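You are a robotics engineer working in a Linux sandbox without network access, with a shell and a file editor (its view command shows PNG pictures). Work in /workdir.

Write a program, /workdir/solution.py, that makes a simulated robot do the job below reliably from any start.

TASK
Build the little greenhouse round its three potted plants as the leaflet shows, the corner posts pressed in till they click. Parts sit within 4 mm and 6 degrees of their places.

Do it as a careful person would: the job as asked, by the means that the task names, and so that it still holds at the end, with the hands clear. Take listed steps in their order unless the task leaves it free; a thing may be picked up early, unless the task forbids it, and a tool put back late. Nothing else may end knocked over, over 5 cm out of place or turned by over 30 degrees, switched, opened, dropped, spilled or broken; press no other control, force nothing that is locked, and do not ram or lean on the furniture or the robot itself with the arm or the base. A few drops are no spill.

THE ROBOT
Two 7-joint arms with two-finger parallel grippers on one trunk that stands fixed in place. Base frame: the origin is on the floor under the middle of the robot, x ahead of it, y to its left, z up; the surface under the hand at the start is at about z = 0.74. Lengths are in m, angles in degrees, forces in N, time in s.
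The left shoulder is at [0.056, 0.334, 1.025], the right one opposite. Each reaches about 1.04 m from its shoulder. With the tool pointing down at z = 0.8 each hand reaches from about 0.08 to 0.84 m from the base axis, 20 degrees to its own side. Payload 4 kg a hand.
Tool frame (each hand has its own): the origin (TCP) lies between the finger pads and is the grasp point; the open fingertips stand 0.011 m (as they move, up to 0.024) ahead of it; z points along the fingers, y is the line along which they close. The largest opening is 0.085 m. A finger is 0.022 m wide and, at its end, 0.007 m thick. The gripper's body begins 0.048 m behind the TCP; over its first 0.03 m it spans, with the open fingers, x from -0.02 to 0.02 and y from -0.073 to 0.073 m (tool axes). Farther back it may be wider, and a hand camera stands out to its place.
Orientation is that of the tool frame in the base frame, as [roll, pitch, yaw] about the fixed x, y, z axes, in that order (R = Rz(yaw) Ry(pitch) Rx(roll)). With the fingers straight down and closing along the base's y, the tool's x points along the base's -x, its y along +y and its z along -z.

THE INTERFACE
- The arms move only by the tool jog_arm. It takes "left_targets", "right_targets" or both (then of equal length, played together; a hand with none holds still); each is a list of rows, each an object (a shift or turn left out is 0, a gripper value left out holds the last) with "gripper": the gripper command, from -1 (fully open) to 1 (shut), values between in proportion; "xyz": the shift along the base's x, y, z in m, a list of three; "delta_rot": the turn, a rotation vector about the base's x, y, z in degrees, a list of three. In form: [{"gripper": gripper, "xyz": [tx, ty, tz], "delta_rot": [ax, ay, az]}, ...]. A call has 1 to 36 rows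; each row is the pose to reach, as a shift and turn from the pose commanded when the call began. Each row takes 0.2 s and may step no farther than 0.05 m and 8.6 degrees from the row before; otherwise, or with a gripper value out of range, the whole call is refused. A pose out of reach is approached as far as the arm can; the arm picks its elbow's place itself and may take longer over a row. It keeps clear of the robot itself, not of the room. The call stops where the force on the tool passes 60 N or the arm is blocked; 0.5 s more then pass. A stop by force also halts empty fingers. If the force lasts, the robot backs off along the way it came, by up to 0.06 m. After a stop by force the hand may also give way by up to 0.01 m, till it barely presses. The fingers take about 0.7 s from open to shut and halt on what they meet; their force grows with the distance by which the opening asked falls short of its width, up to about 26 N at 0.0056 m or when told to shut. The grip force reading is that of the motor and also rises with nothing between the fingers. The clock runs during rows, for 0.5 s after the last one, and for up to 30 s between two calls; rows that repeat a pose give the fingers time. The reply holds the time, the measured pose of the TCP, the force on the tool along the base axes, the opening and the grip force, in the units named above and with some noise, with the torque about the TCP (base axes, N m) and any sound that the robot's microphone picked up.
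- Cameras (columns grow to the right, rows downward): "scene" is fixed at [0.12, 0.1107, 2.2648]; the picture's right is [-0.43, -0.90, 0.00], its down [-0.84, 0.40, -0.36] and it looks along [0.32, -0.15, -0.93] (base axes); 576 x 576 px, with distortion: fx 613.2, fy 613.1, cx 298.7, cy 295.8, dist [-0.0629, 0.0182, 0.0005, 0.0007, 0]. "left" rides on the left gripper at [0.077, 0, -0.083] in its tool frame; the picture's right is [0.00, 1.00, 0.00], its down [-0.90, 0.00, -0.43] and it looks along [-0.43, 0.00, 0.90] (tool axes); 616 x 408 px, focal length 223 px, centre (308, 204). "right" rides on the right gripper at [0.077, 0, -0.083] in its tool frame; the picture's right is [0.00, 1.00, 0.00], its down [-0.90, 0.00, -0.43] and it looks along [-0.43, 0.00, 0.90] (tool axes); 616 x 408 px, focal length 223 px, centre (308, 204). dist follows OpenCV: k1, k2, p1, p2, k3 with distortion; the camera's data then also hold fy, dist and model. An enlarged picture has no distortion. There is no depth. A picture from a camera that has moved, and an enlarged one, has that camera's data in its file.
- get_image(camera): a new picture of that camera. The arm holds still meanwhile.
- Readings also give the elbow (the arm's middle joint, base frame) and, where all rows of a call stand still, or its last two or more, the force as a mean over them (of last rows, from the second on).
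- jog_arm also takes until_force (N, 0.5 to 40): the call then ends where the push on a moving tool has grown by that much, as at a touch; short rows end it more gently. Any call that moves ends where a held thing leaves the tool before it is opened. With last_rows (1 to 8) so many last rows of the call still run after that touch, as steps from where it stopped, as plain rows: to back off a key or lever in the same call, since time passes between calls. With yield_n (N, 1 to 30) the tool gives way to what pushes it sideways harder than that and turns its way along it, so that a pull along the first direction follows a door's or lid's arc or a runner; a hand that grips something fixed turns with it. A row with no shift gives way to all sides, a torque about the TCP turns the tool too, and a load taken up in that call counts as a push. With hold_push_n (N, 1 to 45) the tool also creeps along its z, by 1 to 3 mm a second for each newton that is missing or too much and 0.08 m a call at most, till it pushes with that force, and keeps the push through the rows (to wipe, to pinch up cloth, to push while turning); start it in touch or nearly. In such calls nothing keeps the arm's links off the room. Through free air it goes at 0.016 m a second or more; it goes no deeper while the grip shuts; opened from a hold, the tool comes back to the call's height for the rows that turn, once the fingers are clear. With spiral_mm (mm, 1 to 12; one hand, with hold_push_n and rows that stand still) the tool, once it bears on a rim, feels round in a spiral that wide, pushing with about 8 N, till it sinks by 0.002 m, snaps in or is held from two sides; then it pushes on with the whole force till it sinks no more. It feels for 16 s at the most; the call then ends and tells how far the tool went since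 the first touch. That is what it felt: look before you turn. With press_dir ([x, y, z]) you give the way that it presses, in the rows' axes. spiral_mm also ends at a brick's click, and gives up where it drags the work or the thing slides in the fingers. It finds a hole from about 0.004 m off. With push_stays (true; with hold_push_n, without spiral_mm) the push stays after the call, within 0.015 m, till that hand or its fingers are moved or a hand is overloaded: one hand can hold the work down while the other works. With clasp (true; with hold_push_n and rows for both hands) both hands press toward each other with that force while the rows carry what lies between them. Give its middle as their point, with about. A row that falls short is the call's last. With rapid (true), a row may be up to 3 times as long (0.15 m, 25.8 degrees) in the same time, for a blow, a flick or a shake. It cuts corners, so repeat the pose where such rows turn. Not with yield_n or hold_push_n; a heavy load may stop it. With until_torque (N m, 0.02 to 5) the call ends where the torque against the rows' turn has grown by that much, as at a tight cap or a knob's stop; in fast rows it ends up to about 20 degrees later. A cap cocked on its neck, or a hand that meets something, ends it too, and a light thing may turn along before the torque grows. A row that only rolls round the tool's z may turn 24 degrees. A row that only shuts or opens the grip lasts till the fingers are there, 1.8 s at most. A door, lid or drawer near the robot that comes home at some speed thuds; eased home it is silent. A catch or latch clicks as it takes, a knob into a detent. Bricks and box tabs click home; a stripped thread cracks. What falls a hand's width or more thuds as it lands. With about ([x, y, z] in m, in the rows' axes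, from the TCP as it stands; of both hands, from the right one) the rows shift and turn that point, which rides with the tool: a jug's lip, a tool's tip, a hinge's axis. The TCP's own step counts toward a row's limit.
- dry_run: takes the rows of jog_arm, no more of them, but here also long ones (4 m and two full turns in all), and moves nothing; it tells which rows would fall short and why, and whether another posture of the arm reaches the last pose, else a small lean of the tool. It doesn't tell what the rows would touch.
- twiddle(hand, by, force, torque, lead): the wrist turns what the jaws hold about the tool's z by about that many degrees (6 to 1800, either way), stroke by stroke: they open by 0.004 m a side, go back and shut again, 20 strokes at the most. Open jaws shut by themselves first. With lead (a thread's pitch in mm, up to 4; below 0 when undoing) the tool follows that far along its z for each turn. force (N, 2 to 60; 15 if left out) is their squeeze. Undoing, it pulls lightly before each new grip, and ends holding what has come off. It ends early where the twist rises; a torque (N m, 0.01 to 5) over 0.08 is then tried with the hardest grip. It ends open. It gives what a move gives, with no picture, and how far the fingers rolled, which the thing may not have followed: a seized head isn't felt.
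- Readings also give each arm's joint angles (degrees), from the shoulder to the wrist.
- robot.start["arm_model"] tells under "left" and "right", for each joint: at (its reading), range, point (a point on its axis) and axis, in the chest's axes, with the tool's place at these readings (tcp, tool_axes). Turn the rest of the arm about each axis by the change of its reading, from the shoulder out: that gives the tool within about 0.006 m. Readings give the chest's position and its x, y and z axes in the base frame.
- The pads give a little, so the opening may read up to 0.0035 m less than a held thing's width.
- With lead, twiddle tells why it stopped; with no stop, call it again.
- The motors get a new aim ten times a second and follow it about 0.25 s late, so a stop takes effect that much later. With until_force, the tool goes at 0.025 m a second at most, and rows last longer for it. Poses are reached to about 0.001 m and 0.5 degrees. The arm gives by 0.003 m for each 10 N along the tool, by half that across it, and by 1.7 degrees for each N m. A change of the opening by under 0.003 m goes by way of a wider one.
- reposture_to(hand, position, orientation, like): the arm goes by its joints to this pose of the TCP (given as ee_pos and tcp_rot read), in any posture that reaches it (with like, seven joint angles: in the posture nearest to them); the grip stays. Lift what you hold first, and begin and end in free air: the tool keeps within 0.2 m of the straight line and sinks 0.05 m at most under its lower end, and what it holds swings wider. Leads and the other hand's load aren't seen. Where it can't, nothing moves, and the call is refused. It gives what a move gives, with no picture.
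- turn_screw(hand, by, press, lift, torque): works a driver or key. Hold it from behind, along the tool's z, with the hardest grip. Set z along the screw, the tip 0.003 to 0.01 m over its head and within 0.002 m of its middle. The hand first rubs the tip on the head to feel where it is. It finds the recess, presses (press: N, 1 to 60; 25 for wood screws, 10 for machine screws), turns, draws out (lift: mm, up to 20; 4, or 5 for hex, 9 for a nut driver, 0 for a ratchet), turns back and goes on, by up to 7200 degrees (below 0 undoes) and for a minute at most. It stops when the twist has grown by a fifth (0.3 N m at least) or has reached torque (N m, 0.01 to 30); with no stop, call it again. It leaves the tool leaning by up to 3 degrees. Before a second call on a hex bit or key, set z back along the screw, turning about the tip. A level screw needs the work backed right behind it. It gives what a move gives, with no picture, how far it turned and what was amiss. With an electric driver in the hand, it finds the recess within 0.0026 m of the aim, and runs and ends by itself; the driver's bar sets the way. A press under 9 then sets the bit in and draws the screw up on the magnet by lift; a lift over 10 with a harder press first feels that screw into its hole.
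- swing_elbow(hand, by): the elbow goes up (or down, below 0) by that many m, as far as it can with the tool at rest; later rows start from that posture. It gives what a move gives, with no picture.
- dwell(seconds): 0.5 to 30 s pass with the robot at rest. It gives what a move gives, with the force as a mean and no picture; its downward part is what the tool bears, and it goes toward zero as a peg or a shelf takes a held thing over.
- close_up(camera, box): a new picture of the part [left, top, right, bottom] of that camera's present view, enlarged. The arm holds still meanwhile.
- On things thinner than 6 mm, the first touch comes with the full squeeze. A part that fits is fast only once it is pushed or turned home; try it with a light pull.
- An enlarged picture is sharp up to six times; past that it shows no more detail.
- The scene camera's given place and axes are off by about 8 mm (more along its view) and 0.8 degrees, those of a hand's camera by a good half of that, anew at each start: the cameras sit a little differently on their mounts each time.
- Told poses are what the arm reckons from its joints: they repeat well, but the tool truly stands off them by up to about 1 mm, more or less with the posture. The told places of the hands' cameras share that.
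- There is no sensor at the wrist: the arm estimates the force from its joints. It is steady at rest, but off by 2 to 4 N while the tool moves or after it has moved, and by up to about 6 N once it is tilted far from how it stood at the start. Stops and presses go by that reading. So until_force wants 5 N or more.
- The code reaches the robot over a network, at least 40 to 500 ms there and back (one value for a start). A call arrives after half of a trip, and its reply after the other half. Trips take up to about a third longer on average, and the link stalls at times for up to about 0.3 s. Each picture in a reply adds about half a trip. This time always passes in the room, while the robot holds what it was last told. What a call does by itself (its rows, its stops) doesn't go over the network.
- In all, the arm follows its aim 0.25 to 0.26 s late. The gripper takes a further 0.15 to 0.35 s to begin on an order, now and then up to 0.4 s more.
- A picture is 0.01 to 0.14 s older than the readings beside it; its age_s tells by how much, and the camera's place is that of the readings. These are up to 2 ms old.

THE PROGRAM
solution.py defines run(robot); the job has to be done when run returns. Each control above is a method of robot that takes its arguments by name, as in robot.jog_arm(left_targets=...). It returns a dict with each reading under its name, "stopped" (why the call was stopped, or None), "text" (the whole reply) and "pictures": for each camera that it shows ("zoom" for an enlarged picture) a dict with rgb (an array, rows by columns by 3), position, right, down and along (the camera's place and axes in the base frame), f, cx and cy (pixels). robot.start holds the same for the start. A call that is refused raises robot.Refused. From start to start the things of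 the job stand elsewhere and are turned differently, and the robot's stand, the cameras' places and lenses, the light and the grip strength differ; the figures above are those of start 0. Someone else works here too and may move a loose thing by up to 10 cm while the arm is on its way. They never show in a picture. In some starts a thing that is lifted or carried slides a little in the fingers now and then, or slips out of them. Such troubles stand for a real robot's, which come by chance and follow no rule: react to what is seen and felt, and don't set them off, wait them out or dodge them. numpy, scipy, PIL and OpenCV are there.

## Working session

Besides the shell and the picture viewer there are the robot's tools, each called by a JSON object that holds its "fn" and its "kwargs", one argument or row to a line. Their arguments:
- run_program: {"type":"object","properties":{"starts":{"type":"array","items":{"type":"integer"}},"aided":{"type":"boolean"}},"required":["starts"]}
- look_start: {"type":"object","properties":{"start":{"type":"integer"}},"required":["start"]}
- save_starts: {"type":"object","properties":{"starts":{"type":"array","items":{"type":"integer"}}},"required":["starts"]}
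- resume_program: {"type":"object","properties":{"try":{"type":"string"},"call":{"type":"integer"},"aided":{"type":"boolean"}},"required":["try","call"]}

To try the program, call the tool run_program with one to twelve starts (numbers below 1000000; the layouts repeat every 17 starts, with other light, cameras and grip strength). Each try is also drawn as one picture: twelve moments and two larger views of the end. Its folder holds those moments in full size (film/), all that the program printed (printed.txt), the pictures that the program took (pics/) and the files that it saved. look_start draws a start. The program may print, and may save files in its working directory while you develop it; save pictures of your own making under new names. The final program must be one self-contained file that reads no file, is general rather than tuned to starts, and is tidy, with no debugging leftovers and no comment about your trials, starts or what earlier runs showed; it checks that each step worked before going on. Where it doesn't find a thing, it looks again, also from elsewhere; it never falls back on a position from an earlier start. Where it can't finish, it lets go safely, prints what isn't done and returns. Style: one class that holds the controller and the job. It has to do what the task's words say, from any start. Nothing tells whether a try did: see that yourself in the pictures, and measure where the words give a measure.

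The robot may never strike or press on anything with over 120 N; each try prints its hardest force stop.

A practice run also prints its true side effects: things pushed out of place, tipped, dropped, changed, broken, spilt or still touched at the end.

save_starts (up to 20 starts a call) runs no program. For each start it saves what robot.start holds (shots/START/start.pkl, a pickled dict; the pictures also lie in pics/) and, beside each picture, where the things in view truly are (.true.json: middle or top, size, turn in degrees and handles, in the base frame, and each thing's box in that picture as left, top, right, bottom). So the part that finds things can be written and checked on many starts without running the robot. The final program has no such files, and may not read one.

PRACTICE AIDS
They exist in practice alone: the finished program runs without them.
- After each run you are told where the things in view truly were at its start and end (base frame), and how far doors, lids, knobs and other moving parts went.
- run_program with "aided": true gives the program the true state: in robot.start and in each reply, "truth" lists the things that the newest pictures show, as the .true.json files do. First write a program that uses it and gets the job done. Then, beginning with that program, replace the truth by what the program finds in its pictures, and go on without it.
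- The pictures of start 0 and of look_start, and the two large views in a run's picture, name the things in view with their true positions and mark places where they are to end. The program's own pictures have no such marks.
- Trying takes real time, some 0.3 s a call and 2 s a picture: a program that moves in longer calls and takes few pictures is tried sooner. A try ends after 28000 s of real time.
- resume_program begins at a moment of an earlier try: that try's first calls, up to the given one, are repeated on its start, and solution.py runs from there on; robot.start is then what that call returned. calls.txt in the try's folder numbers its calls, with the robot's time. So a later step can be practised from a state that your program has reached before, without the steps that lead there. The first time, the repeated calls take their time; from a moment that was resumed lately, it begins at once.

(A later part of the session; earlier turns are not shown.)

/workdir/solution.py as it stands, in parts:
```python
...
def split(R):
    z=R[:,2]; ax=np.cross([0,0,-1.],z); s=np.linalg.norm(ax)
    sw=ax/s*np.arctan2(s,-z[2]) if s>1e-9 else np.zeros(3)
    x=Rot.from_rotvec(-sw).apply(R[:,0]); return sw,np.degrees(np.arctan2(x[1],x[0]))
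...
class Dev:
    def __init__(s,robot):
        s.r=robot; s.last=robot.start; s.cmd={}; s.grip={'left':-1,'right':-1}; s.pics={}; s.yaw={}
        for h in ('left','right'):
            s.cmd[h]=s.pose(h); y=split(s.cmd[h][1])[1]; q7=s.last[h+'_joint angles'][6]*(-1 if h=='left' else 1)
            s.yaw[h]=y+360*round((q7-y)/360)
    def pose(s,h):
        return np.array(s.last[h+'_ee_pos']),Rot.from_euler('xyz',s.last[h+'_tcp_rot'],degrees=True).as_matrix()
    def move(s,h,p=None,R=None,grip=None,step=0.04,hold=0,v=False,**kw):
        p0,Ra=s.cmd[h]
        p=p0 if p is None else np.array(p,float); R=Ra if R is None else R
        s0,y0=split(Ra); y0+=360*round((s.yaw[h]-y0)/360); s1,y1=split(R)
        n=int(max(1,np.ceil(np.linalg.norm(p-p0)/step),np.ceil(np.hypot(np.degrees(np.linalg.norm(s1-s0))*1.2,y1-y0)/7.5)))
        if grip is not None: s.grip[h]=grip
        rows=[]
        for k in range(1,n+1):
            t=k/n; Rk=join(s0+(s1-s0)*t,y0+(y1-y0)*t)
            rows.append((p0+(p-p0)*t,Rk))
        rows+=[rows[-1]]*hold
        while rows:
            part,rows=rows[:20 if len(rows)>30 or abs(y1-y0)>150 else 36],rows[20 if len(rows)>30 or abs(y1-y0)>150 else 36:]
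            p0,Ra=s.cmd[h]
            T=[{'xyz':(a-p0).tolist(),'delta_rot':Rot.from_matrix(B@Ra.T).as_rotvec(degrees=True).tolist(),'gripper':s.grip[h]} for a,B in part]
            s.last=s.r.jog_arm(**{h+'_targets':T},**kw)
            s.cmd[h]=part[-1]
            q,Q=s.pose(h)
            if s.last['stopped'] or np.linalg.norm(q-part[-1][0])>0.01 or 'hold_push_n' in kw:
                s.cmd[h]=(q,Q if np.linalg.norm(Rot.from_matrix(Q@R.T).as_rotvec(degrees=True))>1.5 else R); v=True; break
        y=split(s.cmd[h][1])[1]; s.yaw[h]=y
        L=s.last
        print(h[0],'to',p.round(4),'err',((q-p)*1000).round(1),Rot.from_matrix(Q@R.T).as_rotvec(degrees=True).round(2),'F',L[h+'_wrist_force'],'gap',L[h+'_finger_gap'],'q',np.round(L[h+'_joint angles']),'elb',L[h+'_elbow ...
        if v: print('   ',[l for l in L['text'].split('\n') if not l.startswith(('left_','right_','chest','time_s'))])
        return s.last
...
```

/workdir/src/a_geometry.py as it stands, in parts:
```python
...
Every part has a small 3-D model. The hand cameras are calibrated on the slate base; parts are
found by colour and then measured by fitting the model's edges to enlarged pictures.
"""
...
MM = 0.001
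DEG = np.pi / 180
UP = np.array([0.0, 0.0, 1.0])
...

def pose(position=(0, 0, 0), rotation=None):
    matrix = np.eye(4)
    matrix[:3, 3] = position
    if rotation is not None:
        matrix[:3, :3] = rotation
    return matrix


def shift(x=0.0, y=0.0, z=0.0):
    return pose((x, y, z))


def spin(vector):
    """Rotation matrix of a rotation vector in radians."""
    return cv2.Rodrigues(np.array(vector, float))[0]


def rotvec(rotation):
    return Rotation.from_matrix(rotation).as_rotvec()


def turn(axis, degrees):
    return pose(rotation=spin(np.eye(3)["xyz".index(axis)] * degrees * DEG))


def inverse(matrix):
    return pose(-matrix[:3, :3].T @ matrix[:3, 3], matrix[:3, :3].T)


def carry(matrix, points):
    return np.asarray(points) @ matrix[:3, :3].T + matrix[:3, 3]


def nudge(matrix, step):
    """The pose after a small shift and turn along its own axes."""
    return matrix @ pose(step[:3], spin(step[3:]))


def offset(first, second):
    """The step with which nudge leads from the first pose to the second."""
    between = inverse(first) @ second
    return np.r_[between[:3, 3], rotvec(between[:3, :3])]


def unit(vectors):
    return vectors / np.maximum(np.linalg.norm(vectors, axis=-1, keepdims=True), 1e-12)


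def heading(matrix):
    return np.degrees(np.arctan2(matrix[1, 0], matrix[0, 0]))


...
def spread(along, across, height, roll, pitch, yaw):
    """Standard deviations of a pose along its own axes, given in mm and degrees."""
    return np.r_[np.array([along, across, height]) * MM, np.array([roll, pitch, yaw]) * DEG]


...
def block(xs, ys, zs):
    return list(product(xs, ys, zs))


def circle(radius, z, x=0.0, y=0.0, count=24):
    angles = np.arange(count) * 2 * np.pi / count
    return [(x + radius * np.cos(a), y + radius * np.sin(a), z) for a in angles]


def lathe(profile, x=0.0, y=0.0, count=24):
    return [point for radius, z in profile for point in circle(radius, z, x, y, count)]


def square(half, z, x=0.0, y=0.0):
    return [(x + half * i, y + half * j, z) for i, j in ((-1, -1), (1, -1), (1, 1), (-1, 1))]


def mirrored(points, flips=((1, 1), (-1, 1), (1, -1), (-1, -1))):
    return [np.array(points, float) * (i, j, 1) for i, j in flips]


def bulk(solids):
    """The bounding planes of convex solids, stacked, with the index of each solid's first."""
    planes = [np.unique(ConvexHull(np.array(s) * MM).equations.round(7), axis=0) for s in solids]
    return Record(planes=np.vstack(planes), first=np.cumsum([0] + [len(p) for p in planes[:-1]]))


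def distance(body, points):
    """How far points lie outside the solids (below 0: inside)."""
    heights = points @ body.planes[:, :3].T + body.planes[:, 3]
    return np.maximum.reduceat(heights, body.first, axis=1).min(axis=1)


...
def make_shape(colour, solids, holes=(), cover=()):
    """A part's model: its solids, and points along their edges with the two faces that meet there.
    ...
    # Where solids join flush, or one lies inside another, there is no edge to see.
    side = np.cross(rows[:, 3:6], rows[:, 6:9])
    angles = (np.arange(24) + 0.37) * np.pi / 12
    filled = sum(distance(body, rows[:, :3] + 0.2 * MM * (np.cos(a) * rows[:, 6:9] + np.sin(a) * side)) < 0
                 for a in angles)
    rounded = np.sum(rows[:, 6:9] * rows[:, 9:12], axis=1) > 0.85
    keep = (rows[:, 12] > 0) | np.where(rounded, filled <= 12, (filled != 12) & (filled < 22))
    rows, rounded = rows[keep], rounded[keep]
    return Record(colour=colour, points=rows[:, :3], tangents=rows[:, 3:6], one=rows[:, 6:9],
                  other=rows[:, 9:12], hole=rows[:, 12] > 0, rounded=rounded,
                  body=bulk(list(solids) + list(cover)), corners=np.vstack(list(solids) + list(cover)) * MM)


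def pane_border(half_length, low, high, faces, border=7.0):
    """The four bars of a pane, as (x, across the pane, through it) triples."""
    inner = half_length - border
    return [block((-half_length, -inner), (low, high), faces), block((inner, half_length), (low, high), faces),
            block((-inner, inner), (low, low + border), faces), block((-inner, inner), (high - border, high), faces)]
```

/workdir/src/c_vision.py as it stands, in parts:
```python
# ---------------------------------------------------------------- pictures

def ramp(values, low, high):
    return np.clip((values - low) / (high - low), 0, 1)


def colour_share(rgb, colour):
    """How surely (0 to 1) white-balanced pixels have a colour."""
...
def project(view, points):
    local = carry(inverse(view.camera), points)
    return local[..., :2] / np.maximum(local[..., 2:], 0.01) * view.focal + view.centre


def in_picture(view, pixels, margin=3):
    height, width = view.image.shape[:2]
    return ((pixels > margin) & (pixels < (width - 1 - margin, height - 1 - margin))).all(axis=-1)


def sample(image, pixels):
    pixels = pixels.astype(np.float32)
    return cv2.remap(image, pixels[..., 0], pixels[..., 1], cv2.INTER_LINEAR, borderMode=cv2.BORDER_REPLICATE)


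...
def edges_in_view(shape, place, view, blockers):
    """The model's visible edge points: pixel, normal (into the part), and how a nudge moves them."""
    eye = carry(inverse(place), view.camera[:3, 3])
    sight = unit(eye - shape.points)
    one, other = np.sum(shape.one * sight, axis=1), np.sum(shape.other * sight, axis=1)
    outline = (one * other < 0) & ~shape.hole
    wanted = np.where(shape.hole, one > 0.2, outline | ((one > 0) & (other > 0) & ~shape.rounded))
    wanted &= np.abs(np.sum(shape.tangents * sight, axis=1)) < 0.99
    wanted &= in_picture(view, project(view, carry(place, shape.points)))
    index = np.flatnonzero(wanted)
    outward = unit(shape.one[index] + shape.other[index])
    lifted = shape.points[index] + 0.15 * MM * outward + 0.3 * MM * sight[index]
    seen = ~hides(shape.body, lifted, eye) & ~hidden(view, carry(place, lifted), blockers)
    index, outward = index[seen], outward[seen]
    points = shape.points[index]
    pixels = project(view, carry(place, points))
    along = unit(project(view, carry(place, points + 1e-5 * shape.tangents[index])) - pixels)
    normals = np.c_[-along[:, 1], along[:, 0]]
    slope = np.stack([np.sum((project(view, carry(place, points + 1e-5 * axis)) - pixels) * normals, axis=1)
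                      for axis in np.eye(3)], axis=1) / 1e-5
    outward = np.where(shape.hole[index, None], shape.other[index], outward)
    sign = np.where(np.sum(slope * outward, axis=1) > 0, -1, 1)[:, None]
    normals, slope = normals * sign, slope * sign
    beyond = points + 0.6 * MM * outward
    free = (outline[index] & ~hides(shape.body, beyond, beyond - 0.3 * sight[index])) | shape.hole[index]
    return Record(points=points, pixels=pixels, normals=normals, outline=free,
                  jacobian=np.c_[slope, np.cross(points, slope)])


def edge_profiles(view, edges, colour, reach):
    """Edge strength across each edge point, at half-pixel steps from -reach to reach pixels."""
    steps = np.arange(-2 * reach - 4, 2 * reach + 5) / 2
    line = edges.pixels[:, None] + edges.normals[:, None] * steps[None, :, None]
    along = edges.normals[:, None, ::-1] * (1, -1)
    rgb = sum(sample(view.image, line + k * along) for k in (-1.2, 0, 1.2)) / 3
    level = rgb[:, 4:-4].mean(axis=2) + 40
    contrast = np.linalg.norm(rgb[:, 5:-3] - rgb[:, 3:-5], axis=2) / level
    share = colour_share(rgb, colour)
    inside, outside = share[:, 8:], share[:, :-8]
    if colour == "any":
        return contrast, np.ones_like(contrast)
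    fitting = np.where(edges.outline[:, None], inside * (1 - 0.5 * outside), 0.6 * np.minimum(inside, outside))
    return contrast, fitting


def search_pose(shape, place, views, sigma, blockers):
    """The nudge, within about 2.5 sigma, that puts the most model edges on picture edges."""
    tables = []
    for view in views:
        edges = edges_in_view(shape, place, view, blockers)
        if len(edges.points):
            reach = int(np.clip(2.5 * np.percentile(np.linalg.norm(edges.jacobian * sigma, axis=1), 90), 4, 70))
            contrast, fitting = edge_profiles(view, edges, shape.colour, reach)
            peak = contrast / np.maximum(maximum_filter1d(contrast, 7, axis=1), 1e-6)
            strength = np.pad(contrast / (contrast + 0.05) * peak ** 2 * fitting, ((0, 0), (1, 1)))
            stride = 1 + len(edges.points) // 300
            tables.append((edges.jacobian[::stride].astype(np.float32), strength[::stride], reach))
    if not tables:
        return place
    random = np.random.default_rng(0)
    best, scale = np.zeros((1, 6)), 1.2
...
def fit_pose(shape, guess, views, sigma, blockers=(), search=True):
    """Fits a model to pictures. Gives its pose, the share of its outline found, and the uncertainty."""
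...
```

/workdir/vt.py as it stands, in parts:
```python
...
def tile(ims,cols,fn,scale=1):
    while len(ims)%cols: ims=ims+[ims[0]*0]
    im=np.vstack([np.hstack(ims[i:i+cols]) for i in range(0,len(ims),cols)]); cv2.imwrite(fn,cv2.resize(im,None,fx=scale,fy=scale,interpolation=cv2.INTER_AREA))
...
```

View /workdir/v/a.png

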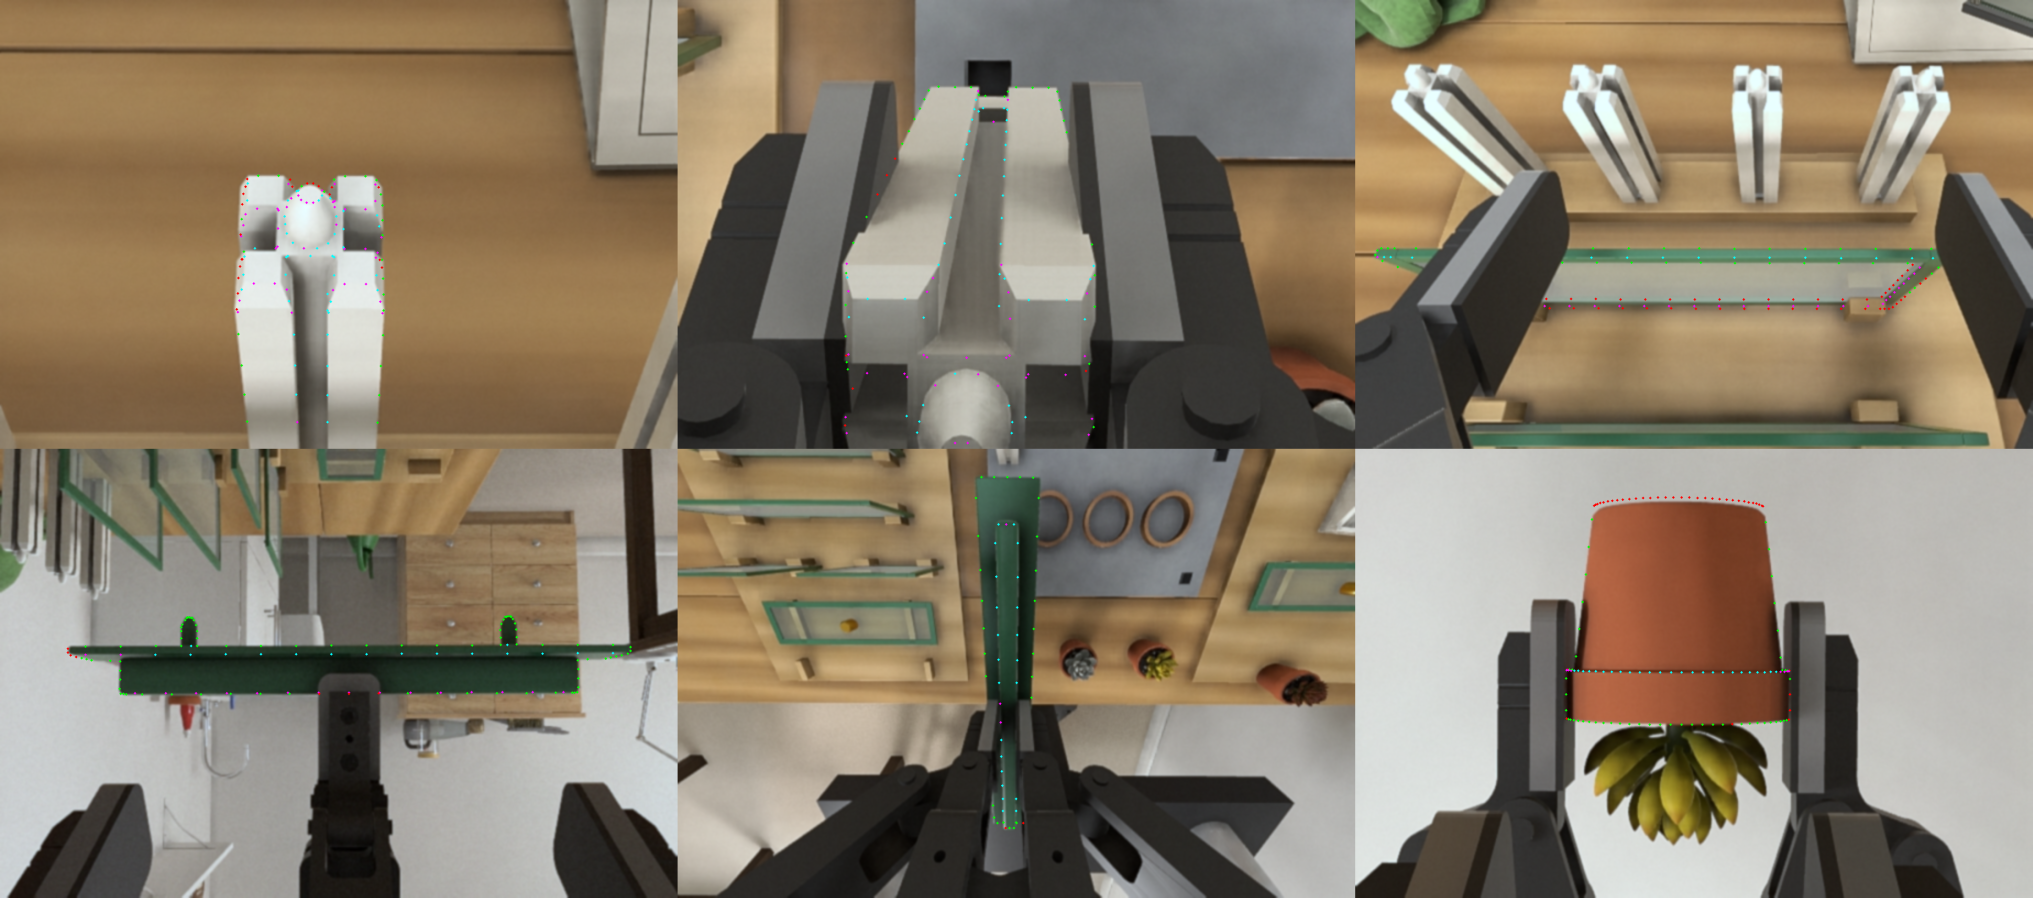

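```bash
cd /workdir && df -h . | tail -1 && python3 - <<'EOF'
import re
s=open('src/a_geometry.py').read()
s=s.replace('''    return Record(colour=colour, points=rows[:, :3], tangents=rows[:, 3:6], one=rows[:, 6:9],
                  other=rows[:, 9:12], hole=rows[:, 12] > 0, rounded=rounded,
                  body=bulk(list(solids) + list(cover)), corners=np.vstack(list(solids) + list(cover)) * MM)
''','''    return Record(points=rows[:, :3], tangents=rows[:, 3:6], one=rows[:, 6:9], other=rows[:, 9:12],
                  hole=rows[:, 12] > 0, rounded=rounded, colour=np.full(len(rows), colour), solid=body,
                  body=bulk([*solids, *cover]), corners=np.vstack([*solids, *cover]) * MM)


def merge(members):
    """One rigid model from (shape, pose) pairs."""
    def gather(key, move=lambda place, values: values):
        return np.concatenate([move(place, getattr(shape, key)) for shape, place in members])

    def rotate(place, vectors):
        return vectors @ place[:3, :3].T

    counts = np.cumsum([0] + [len(shape.body.planes) for shape, _ in members])
    body = Record(planes=np.vstack([shape.body.planes @ inverse(place) for shape, place in members]),
                  first=np.concatenate([shape.body.first + n for (shape, _), n in zip(members, counts)]))
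    return Record(points=gather("points", carry), tangents=gather("tangents", rotate), one=gather("one", rotate),
                  other=gather("other", rotate), hole=gather("hole"), rounded=gather("rounded"),
                  colour=gather("colour"), solid=members[0][0].solid, body=body, corners=gather("corners", carry))
''').replace('border=7.0','border=6.7')
open('src/a_geometry.py','w').write(s)
s=open('src/c_vision.py').read()
s=s.replace("return Record(points=points, pixels=pixels, normals=normals, outline=free,","return Record(points=points, pixels=pixels, normals=normals, outline=free, colour=shape.colour[index],")
s=s.replace("def edge_profiles(view, edges, colour, reach):","def edge_profiles(view, edges, reach):").replace("edges, shape.colour, reach","edges, reach")
s=s.replace('''    share = colour_share(rgb, colour)
    inside, outside = share[:, 8:], share[:, :-8]
    if colour == "any":
        return contrast, np.ones_like(contrast)
    fitting = np.where(edges.outline[:, None], inside * (1 - 0.5 * outside), 0.6 * np.minimum(inside, outside))
    return contrast, fitting
''','''    share = np.empty(rgb.shape[:2])
    for colour in np.unique(edges.colour):
        share[edges.colour == colour] = colour_share(rgb[edges.colour == colour], colour)
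    inside, outside = np.maximum(share[:, 7:-1], share[:, 8:]), share[:, :-8]
    fitting = np.where(edges.outline[:, None], inside * (1 - 0.5 * outside), 0.6 * np.minimum(inside, outside))
    return contrast, fitting
''')
s+='''def colour_layers(views, colour, xs, ys):
    """A function of height: the views' mean share of a colour over the grid xs by ys at that height."""
    shares = [np.dstack([colour_share(v.image, colour) * v.clear, v.clear]).astype(np.float32) for v in views]
    grid = np.dstack(np.meshgrid(xs, ys, indexing="ij"))
    layers = {}

    def layer(level):
        if level not in layers:
            points = np.dstack([grid, np.full(grid.shape[:2], level * LAYER)])
            total = sum(sample(share, pixels) * in_picture(view, pixels)[..., None] for view, share in zip(views, shares)
                        for pixels in [project(view, points)])
            layers[level] = cv2.GaussianBlur(total[..., 0] / np.maximum(total[..., 1], 1), (0, 0), 0.7)
        return layers[level]
    return layer


def probes(shape):
    """Points in a model's solids, and points just outside them."""
    random = np.random.default_rng(0)
    cloud = shape.points[random.integers(len(shape.points), size=4000)] + random.normal(size=(4000, 3)) * 4 * MM
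    depth = distance(shape.solid, cloud)

    def scattered(points, count=40):
        chosen = [points[0]]
        gaps = np.full(len(points), np.inf)
        while len(chosen) < count:
            gaps = np.minimum(gaps, np.linalg.norm(points - chosen[-1], axis=1))
            chosen.append(points[gaps.argmax()])
        return np.array(chosen)
    return scattered(cloud[(depth < -0.9 * MM) & (depth > -3 * MM)]), scattered(cloud[(depth > 5 * MM) & (depth < 8 * MM)])


def propose(shape, resting, yaws, layer, xs, ys, count):
    """The poses, resting so at any of these yaws, where the colour best fills the model and not its rim."""
    margin = int(0.14 / CELL)
    rows, columns = len(xs) - 2 * margin, len(ys) - 2 * margin
    best, best_yaw = np.full((rows, columns), -np.inf, np.float32), np.zeros((rows, columns))
    inside, outside = probes(shape)
    for yaw in yaws:
        score = np.zeros((rows, columns), np.float32)
        for points, add in ((inside, np.add), (outside, np.subtract)):
            cells = np.rint(carry(turn("z", yaw) @ resting, points) / (CELL, CELL, LAYER)).astype(int)
            for i, j, level in cells + (margin, margin, 0):
                add(score, layer(level)[i:i + rows, j:j + columns], out=score)
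        best_yaw[score > best] = yaw
        np.maximum(best, score, out=best)
    proposals = []
    while len(proposals) < count and best.max() > 0.12 * len(inside):
        i, j = np.unravel_index(best.argmax(), best.shape)
        proposals.append((best[i, j] / len(inside),
                          shift(xs[i + margin], ys[j + margin]) @ turn("z", best_yaw[i, j]) @ resting))
        best[max(i - 7, 0):i + 8, max(j - 7, 0):j + 8] = -np.inf
    return proposals


'''
s=s.replace('''# ---------------------------------------------------------------- pictures

''','''# ---------------------------------------------------------------- pictures

CELL, LAYER = 2.5 * MM, 4 * MM    # the grid on which things are sought


''')
open('src/c_vision.py','w').write(s)
EOF
cat > src/b_shapes.py <<'EOF'
def make_shapes():
    """The models. x runs along a part and z up; the origin is in the middle of the face that it sits on."""
    here, ends, sides = pose(), ((1, 1), (-1, 1)), ((1, 1), (1, -1))
    slab = [block((-120, 120), (-75, 75), (-22, 0))]
    sockets = [square(6.3, 0, x, y) for x in (-100, 100) for y in (-55, 55)]
    rings = [circle(radius, 10, x)[::way] for x in (-60, 0, 60) for radius, way in ((20.1, 1), (23.9, -1))]
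    rib = block((2.1, 9), (2.1, 9), (0, 85)) + block((3.4, 8), (3.4, 8), (95,))
    gable = [(x, y, z) for x in (103, 109) for y, z in ((-60, 0), (60, 0), (-60, 15.5), (60, 15.5), (0, 43))]
    ledge = [(x, y, z) for x in (91, 103) for y, z in ((-60, 0), (60, 0), (-60, 10.2), (60, 10.2), (0, 37))]
    shapes = {
        "base": merge([(make_shape("slate", slab, sockets), here),
                       (make_shape("any", [block((-1, 1), (-1, 1), (-9, -8))], rings,
                                   [lathe([(20, 0), (20, 3)], x, count=8) for x in (-60, 0, 60)]), here)]),
        "pot": make_shape("clay", [lathe([(17.5, 0.4), (21.3, 32.7)], count=36), lathe([(23, 32.7), (23, 42.5)], count=36)],
                          [circle(20.3, 42.5, count=36)], [lathe([(17, 46), (19, 54), (8, 67)], count=12)]),
        "post": make_shape("white", mirrored(rib) + [block((-4, 4), (-4, 4), (0, 95)),
                                                     square(6, 0) + square(6, -11.5) + square(4, -14),
                                                     lathe([(3.1, 95), (3.1, 98), (1.5, 102.3)], count=12)]),
        "frame": make_shape("white", mirrored(gable, ends) + mirrored(ledge, ends)
                            + mirrored(block((-109, 109), (46, 64), (0, 8)), sides)
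                            + mirrored(block((-109, 109), (60, 64), (8, 18)), sides)
                            + [block((-103, 103), (-7, 7), (27.5, 44))],
                            [circle(3.5, 44, x, count=12) for x in (-60, 60)]),
        "roof pane": merge([(make_shape("green", pane_border(101.5, -27, 27, (0, 3))), here),
                            (make_shape("any", [lathe([(7, 3), (7, 16.7), (5.8, 17.9)], count=16)]), here)]),
        "cap": make_shape("green", [block((-100, 100), (-11.9, 11.9), (0, 2.8)), block((-84.5, 84.5), (-4, 4), (2.8, 16.6))]
                          + [lathe([(3, 0), (3, -8.5), (1.3, -12)], x, count=12) for x in (-60, 60)])}
    for kind, half in (("long pane", 94.5), ("short pane", 49.5)):
        shapes[kind] = make_shape("green", [np.array(bar)[:, [0, 2, 1]] for bar in pane_border(half, 0, 93, (-1.5, 1.5))])
    return shapes


def finger_reach(gap):
    """How far the fingertips stand ahead of the TCP at this opening."""
    return 0.0238 - 0.0128 * (max(gap - 0.01, 0) / 0.075) ** 2.2


def gripper_solids(gap):
    """Fingers, links, palm, wrist and camera in the tool frame (mm)."""
    half, tip = gap / 2 / MM, finger_reach(gap) / MM
    pad = block((-11.2, 11.2), (half, half + 7.5), (tip - 38, tip - 3)) + block((-8, 8), (half, half + 7.5), (tip,))
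    back = block((-9, 9), (half + 7, half + 14), (tip - 48, tip - 8))
    link = block((-14, 14), (half + 5, half + 22), (tip - 42,)) + block((-19, 19), (5, 58 + half * 0.35), (-64, -80))
    sides = ((1, 1), (1, -1))
    return mirrored(pad, sides) + mirrored(back, sides) + mirrored(link, sides) + [
        block((-21, 21), (-40, 40), (-80, -50)), lathe([(40, -84), (46, -150), (46, -260)], count=8),
        block((52, 104), (-24, 24), (-125, -72))]


def skin(solids):
    """Points all over the solids: their corners and points between them."""
    points = []
    for corners in solids:
        corners = np.array(corners) * MM
        pairs = ConvexHull(corners).simplices[:, [[0, 1], [1, 2], [0, 2]]].reshape(-1, 2)
        for a, b in corners[np.unique(np.sort(pairs, axis=1), axis=0)]:
            points.append(np.linspace(a, b, 2 + int(np.linalg.norm(b - a) / 0.016)))
    return np.unique(np.vstack(points).round(4), axis=0)


EOF
cat > src/d_arms.py <<'EOF'
# ---------------------------------------------------------------- arms

DOWN = pose(rotation=np.diag([1.0, -1.0, -1.0]))    # fingers down, camera on the far side


def upright_tool(position, yaw=0.0, lean=0.0):
    """A tool pose; with lean above 0 the fingers point toward the camera's side."""
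    return pose(position) @ turn("z", yaw) @ DOWN @ turn("y", lean)


def swing_and_yaw(tool):
    """Splits an orientation into a yaw about the vertical and the swing away from it."""
    axis = np.cross(-UP, tool[:3, 2])
    swing = unit(axis) * np.arctan2(np.linalg.norm(axis), -tool[2, 2])
    return swing, heading(pose(rotation=spin(-swing)) @ tool)


def path(start, end, stride, yaw=None):
    """Poses from start to end, a row apart. The hand never rolls through camera-toward-the-robot."""
    (swing, start_yaw), (end_swing, end_yaw) = swing_and_yaw(start), swing_and_yaw(end)
    if yaw is not None:
        start_yaw += 360 * round((yaw - start_yaw) / 360)
    if abs((end_yaw - start_yaw + 180) % 360 - 180) < 30 and yaw is None:
        end_yaw = start_yaw + (end_yaw - start_yaw + 180) % 360 - 180
    angle = np.linalg.norm(end_swing - swing) / DEG + abs(end_yaw - start_yaw)
    count = int(max(1, np.ceil(np.linalg.norm(end[:3, 3] - start[:3, 3]) / stride), np.ceil(angle / 8.4)))
    return [pose(start[:3, 3] + (end - start)[:3, 3] * t, spin(swing + (end_swing - swing) * t))
            @ turn("z", start_yaw + (end_yaw - start_yaw) * t) @ DOWN for t in np.arange(1, count + 1) / count]


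def make_arm(start, hand):
    model, chest = start["arm_model"][hand], pose(start["chest position"], np.array(start["chest axes"]).T)
    points = carry(chest, model["point"])
    tool = chest @ pose(model["tcp"], Rotation.from_matrix(np.array(model["tool_axes"]).T).as_matrix())
    return Record(at=np.radians(model["at"]), limits=np.radians(model["range"]), points=points, tool=tool,
                  axes=unit(np.array(model["axis"]) @ chest[:3, :3].T), way=np.sign(model["axis"][0][2]),
                  lengths=np.linalg.norm(np.diff([points[1], points[3], points[5], tool[:3, 3]], axis=0), axis=1))


def forward(arm, joints):
    """The tool's pose, the joints' places and the Jacobian at these joint angles."""
    chain, points, axes = pose(), [], []
    for point, axis, angle in zip(arm.points, arm.axes, joints - arm.at):
        points.append(carry(chain, point))
        axes.append(chain[:3, :3] @ axis)
        rotation = spin(axis * angle)
        chain = chain @ pose(point - rotation @ point, rotation)
    tool, points, axes = chain @ arm.tool, np.array(points), np.array(axes)
    return tool, points, np.vstack([np.cross(axes, tool[:3, 3] - points).T, axes.T])


def follow(arm, joints, target):
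    """The joints after a jog to a near pose (least joint motion), the joints' places, and the miss."""
    for _ in range(4):
        tool, points, jacobian = forward(arm, joints)
        error = np.r_[(target - tool)[:3, 3], rotvec(target[:3, :3] @ tool[:3, :3].T)]
        joints = joints + jacobian.T @ np.linalg.solve(jacobian @ jacobian.T + 1e-4 * np.eye(6), error)
        joints = np.clip(joints, *arm.limits.T)
    return joints, points, np.linalg.norm(error * (1, 1, 1, 0.1, 0.1, 0.1))


def elbow_up(arm, tool):
    """Joint angles (degrees) that reach a pose with the elbow straight up, and the wrist's place."""
    upper, lower, hand = arm.lengths
    wrist = tool[:3, 3] - hand * tool[:3, 2]
    line = wrist - arm.points[1]
    span = np.clip(np.linalg.norm(line), upper - lower + MM, upper + lower - 1e-6)
    azimuth = np.arctan2(line[1], line[0])
    rise = np.arctan2(line[2], np.hypot(*line[:2])) + np.arccos((upper ** 2 + span ** 2 - lower ** 2) / (2 * upper * span))
    bend = np.pi - np.arccos((upper ** 2 + lower ** 2 - span ** 2) / (2 * upper * lower))
    forearm = spin(UP * azimuth) @ (np.cos(rise - bend), 0, np.sin(rise - bend))
    elbow_axis, wrist_axis = spin(UP * azimuth)[:, 1], unit(np.cross(forearm, tool[:3, 2]))

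    def angle(first, second, about):
        return np.arctan2(np.cross(first, second) @ about, first @ second)
    return np.degrees([arm.way * azimuth, np.pi / 2 - rise, 0, bend, -arm.way * angle(elbow_axis, wrist_axis, forearm),
                       angle(forearm, tool[:3, 2], wrist_axis),
                       -arm.way * angle(wrist_axis, -tool[:3, 1], tool[:3, 2])]), wrist


def strain(arm, tool):
    """How awkward a pose is for the arm: 0 when easy, above about 10 when out of the question."""
    joints, wrist = elbow_up(arm, tool)
    stretch = np.linalg.norm(wrist - arm.points[1]) - arm.lengths[:2].sum()
    excess = np.array([(stretch + 0.035) / 0.008, (joints[3] - 130) / 3.5, (abs(joints[4]) - 90) / 20,
                       (24 - joints[5]) / 6, (joints[5] - 100) / 4, (abs(joints[6]) - 135) / 9,
                       (WALL + 0.13 - wrist[1]) / 0.012])
    return np.sum(np.maximum(excess, 0) ** 2)


EOF
cat > src/e_job.py <<'EOF'
# ---------------------------------------------------------------- the job

WALL = -0.63                       # nothing of the robot goes farther to the right than this
AREA = (0.27, 0.90, -0.62, 0.70)   # where things are sought: x from, to, y from, to
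PARKED = {"left": upright_tool((0.33, 0.55, 1.08)), "right": upright_tool((0.33, -0.42, 1.08))}
STATIONS = [("left", 0.52, 0.42), ("left", 0.62, 0.17), ("right", 0.62, -0.36), ("right", 0.52, -0.11)]
WOOD, SLATE = np.array([165.0, 127.0, 80.0]), np.array([121.0, 124.0, 129.0])


class Setback(Exception):
    """A step did not work out; the message says how."""


class Greenhouse:
    def __init__(self, robot):
        self.robot = robot
        self.reading = robot.start
        self.shapes = make_shapes()
        self.table = 0.74
        self.base = None
        self.parts = []
        self.hands = {}
        for name in ("left", "right"):
            picture, tool = robot.start["pictures"][name], self.tool(name)
            axes = Rotation.from_matrix(np.c_[picture["right"], picture["down"], picture["along"]]).as_matrix()
            height, width = picture["rgb"].shape[:2]
            self.hands[name] = Record(arm=make_arm(robot.start, name), goal=tool, gap=0.085, load=None, hold=None,
                                      mount=inverse(tool) @ pose(picture["position"], axes), gain=np.ones(3),
                                      focal=picture["f"], centre=np.array([picture["cx"], picture["cy"]]),
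                                      size=np.array([width, height]))

    # ------------------------------------------------------------ moving

    def tool(self, hand):
        angles = self.reading[hand + "_tcp_rot"]
        return pose(self.reading[hand + "_ee_pos"], Rotation.from_euler("xyz", angles, degrees=True).as_matrix())

    def joints(self, hand):
        return np.radians(self.reading[hand + "_joint angles"])

    def gap(self, hand):
        return self.reading[hand + "_finger_gap"]

    def jog(self, hand, rows, gap=None, **options):
        """Plays poses as rows, with the fingers going to the gap. Says whether the call was stopped."""
        state = self.hands[hand]
        state.gap = state.gap if gap is None else gap
        while rows:
            far = [np.linalg.norm(offset(state.goal, row)[3:]) > 160 * DEG for row in rows[:36]]
            count = far.index(True) if True in far else len(far)
            targets = [{"xyz": (row - state.goal)[:3, 3].tolist(), "gripper": float(1 - 2 * state.gap / 0.085),
                        "delta_rot": (rotvec(row[:3, :3] @ state.goal[:3, :3].T) / DEG).tolist()} for row in rows[:count]]
            self.reading = self.robot.jog_arm(**{hand + "_targets": targets}, **options)
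            state.goal, rows = rows[count - 1], rows[count:]
            if self.reading["stopped"] or "out of reach" in self.reading["text"]:
                state.goal = self.tool(hand)
                return True
        return False

    def move(self, hand, *targets, gap=None, stride=0.045, **options):
        """Goes through poses in straight lines, pausing at each corner."""
        rows, start = [], self.hands[hand].goal
        for target in targets:
            rows += rows[-1:] + path(start, target, stride)
            start = target
        return self.jog(hand, rows, gap, **options)

    def hand_points(self, hand):
        """Points on the gripper and its load, in the tool frame."""
        state = self.hands[hand]
        points = skin(gripper_solids(max(self.gap(hand), state.gap)))
        if state.load:
            points = np.vstack([points, carry(state.hold, self.shapes[state.load.kind].corners)])
        return points

    def skyline(self, start, end):
        """The height of the tallest thing near the way between two places."""
        way = np.linspace(start[:2, 3], end[:2, 3], 12)
        loads = [state.load for state in self.hands.values()]
        tops = [self.table + 0.08 if self.parts else self.table + 0.13]
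        for part in self.parts:
            if not any(part is load for load in loads):
                corners = carry(part.pose, self.shapes[part.kind].corners)
                if np.linalg.norm(corners[:, None, :2] - way, axis=2).min() < 0.14:
                    tops.append(corners[:, 2].max())
        return max(tops)

    def jog_is_safe(self, hand, rows):
        """Whether the arm would follow these rows and keep its elbow up and off the wall."""
        joints = self.joints(hand)
        for row in rows:
            joints, points, miss = follow(self.hands[hand].arm, joints, row)
            if miss > 2 * MM or points[3, 1] < WALL + 0.12 or points[3, 2] < 1.08 or abs(joints[6]) > 170 * DEG:
                return False
        return abs(joints[2]) < 50 * DEG and 12 * DEG < joints[5] < 110 * DEG and abs(joints[6]) < 160 * DEG

    def travel(self, hand, target, gap=None):
        """Goes to a pose through free air, over everything on the way, with the other arm well clear."""
        other = "left" if hand == "right" else "right"
        side = 1 if other == "left" else -1
        reach = max(side * (place[:3, 3] - back * place[:3, 2])[1]
                    for place in (target, self.hands[hand].goal) for back in (0, 0.31))
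        there = self.hands[other].goal
        if (min(side * (there[:3, 3] - back * there[:3, 2])[1] for back in (0, 0.31)) - reach < 0.24
                and not np.allclose(there, PARKED[other], atol=0.01) and target is not PARKED[hand]):
            self.travel(other, PARKED[other])
        state = self.hands[hand]
        start, points = state.goal, self.hand_points(hand)
        roll = heading(turn("z", state.arm.way * (self.joints(hand)[0] + self.joints(hand)[6]) / DEG))
        roll = state.arm.way * self.joints(hand)[6] / DEG
        hang = max(-(points @ row[2, :3]).min() for row in [start] + path(start, target, 1.0, roll))
        height = self.skyline(start, target) + 0.02 + hang
        up, over = (shift(z=max(0, height - place[2, 3])) @ place for place in (start, target))
        rising = path(start, up, 0.045) if up[2, 3] > start[2, 3] + MM else []
        sinking = path(over, target, 0.045) if over[2, 3] > target[2, 3] + MM else []
        rows = rising + path(up, over, 0.048, roll) + sinking
        if self.jog_is_safe(hand, rows):
            stopped = self.jog(hand, rows, gap)
        else:
            stopped = self.jog(hand, rising) or self.reposture(hand, over) or self.jog(hand, sinking or [target], gap)
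        if stopped:
            raise Setback(f"the {hand} arm was stopped on its way")

    def reposture(self, hand, target):
        state = self.hands[hand]
        try:
            self.reading = self.robot.reposture_to(
                hand=hand, position=target[:3, 3].tolist(), like=elbow_up(state.arm, target)[0].tolist(),
                orientation=Rotation.from_matrix(target[:3, :3]).as_euler("xyz", degrees=True).tolist())
        except self.robot.Refused:
            return True
        state.goal = self.tool(hand) if self.reading["stopped"] else target
        return bool(self.reading["stopped"])

    # ------------------------------------------------------------ looking

    def look(self, hand, points, margin=0.015):
        """An enlarged picture from a hand's camera that shows these points."""
        state, tool = self.hands[hand], self.tool(hand)
        view = Record(hand=hand, tool=tool, camera=tool @ state.mount, focal=state.focal, centre=state.centre,
                      gripper=(bulk(gripper_solids(self.gap(hand))[:7]), tool))
        rim = np.concatenate([points + margin * way for way in np.vstack([np.eye(3), -np.eye(3)])])
        pixels = np.clip(project(view, rim), 0, state.size)
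        low, high = pixels.min(axis=0), pixels.max(axis=0)
        half = state.size / 2 * np.clip(((high - low) / state.size).max(), 1 / 6, 1)
        middle = np.clip((low + high) / 2, half, state.size - half)
        box = np.rint(np.r_[middle - half, middle + half]).astype(int).tolist()
        picture = self.robot.close_up(camera=hand, box=box)["pictures"]["zoom"]
        view.focal, view.centre, view.rgb = picture["f"], np.array([picture["cx"], picture["cy"]]), picture["rgb"]
        return self.develop(view)

    def develop(self, view):
        """Brings a picture up to date with its camera's calibration and white balance."""
        state = self.hands[view.hand]
        view.camera = view.tool @ state.mount
        view.image = cv2.GaussianBlur((view.rgb * state.gain).astype(np.float32), (0, 0), 0.7)
        view.clear = np.ones(view.rgb.shape[:2], np.uint8)
        for corners in gripper_solids(self.gap(view.hand))[:7]:
            outline = project(view, carry(view.tool, np.array(corners) * MM))
            cv2.fillConvexPoly(view.clear, cv2.convexHull(outline.astype(np.int32)), 0)
        return view

    def viewpoint(self, hand, point, yaw, lean, distance_away):
        """The tool pose from which the camera has a point in the middle of its picture."""
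        tool = upright_tool((0, 0, 0), yaw, lean)
        return pose(point - carry(tool @ self.hands[hand].mount, (0, 0, distance_away))) @ tool

    def overview(self, hand, x, y, height=0.42):
        """A picture of the table from a camera over x, y."""
        tool = upright_tool((0, 0, 0), 0, 15)
        self.travel(hand, pose((x, y, self.table + height) - (tool @ self.hands[hand].mount)[:3, 3]) @ tool, gap=0.085)
        return self.look(hand, np.array([(AREA[0] + 0.03, y, self.table), (AREA[1] - 0.03, y, self.table)]), 0)

    def balance(self, hand, colours, reference):
        """Sets a camera's white balance so that the median of these colours becomes the reference."""
        self.hands[hand].gain = reference / np.maximum(np.median(colours, axis=0), 1)

    def calibrate(self, views):
        """Solves for both cameras' mounts and the base's pose from pictures of the base."""
        names, shape = list(self.hands), self.shapes["base"]
        sigma = np.r_[np.tile(spread(8, 8, 12, 1, 1, 1), 2), spread(20, 20, 3, 0.05, 0.05, 5)]
        sightings = []
        for view in views:
            fit = fit_pose(shape, self.base.pose, [view], spread(5, 5, 8, 0.6, 0.6, 1.5))
            if fit.quality > 0.55:
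                found = fit.matches[0]
                good = (found.weight > 0.1) & (np.abs(found.offset) < 1.2)
                sightings.append((view, found.points[good], project(view, carry(fit.pose, found.points[good]))))
        if any(sum(view.hand == name for view, _, _ in sightings) < 3 for name in names):
            raise Setback("the cameras could not be calibrated on the base")

        def misses(steps):
            steps = steps.reshape(3, 6)
            parts = [steps.ravel() / sigma]
            for view, points, pixels in sightings:
                camera = view.tool @ nudge(self.hands[view.hand].mount, steps[names.index(view.hand)])
                trial = Record(camera=camera, focal=view.focal, centre=view.centre)
                parts.append((project(trial, carry(nudge(self.base.pose, steps[2]), points)) - pixels).ravel()
                             * 3 / np.sqrt(len(points)))
            return np.concatenate(parts)
        steps = least_squares(misses, np.zeros(18), x_scale=sigma).x.reshape(3, 6)
        for name, step in zip(names, steps):
            self.hands[name].mount = nudge(self.hands[name].mount, step)
        self.base.pose = nudge(self.base.pose, steps[2])
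        self.table = self.base.pose[2, 3] - 0.022
        return sightings, steps

EOF
cat > devtail.py <<'EOF'

# ---- dev
import pickle,time
class Rec:
    def __init__(s,robot): s._r=robot; s.start=robot.start; s.Refused=robot.Refused; s.log=[]; s.t0=time.time()
    def __getattr__(s,name):
        def call(**kw):
            try: r=getattr(s._r,name)(**kw)
            except s.Refused as e: s.log.append((name,kw,str(e))); print('  REFUSED',name,e); raise
            s.log.append((name,kw,{**r,'pictures':{k:{a:b for a,b in p.items() if a!='rgb'} for k,p in r['pictures'].items()}}))
            x=[l for l in r['text'].split('\n') if not l.startswith(('left_','right_','chest','time_s')) and 'joints allow' not in l] if name!='close_up' else []
            if x or name=='reposture_to': print(f'  #{len(s.log)} t={r.get("time_s")}',name,x)
            return r
        return call
    def save(s): pickle.dump((s.start,s.log),open('log.pkl','wb')); print('real time',round(time.time()-s.t0))
def run(robot):
    robot=Rec(robot)
    try:
        g=Greenhouse(robot)
        for h,x,y in STATIONS: g.overview(h,x,y)
        r=robot.close_up(camera='scene',box=[0,0,576,576])
        L=np.array([0.93,0.02,0.87]); 
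        g.look('right',np.array([[0.88,0.15,0.8],[1.05,-0.15,1.0]]))
    finally: robot.save()
EOF
cat > build.sh <<'EOF'
#!/bin/bash
cd /workdir; if [ "$1" = final ]; then cat src/*.py > solution.py; else cat src/*.py ${1:-devtail.py} > solution.py; fi
python3 -c "import ast;ast.parse(open('solution.py').read())"
EOF
chmod +x build.sh; ./build.sh; cat > t1.py <<'EOF'
import pickle
exec(open('solution.py').read())
np.set_printoptions(precision=3,suppress=True,linewidth=200)
st=pickle.load(open('shots/4/start.pkl','rb'))
for h in('left','right'):
    a=make_arm(st,h); print(a.lengths,a.way)
    for p,y,l in [((.6,0,.9),0,25),((.6,0,.9),90,25),((.5,.1,.9),-60,-20)]:
        T=upright_tool(p,y,l); q,w=elbow_up(a,T); print(q,offset(T,forward(a,np.radians(q))[0]),strain(a,T))
S=make_shapes(); print({k:len(s.points) for k,s in S.items()},len(skin(gripper_solids(.03))))
EOF
python3 t1.py
```

```text
/dev/vda        252G  1.6G   80G   2% /
[0.421 0.314 0.31 ] -1.0
[ 39.021  39.278   0.     83.47   24.471  39.966 -55.525] [ 0.002  0.005  0.001  0.     0.    -0.   ] 0.0
[  40.565   72.964    0.      11.118   20.188  111.519 -125.685] [-0.005  0.002 -0.002 -0.     0.    -0.   ] 23.910424117602673
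[33.298 46.405  0.    66.858  8.877 84.813 24.489] [ 0.006  0.001 -0.002  0.    -0.    -0.   ] 0.0
[0.421 0.314 0.31 ] 1.0
[ 39.3    39.134   0.     83.741  24.638  39.948 -55.94 ] [-0.    -0.006 -0.     0.    -0.     0.   ] 0.0
[ 20.736  44.992   0.     71.83  -28.066  57.148  83.461] [ 0.006  0.     0.003 -0.     0.     0.   ] 0.0
[ 34.858  47.49    0.     64.609 -21.622  67.644 -86.595] [-0.005 -0.003  0.002  0.    -0.     0.   ] 0.0
{'base': 512, 'pot': 684, 'post': 448, 'frame': 568, 'roof pane': 352, 'cap': 372, 'long pane': 240, 'short pane': 208} 704
```

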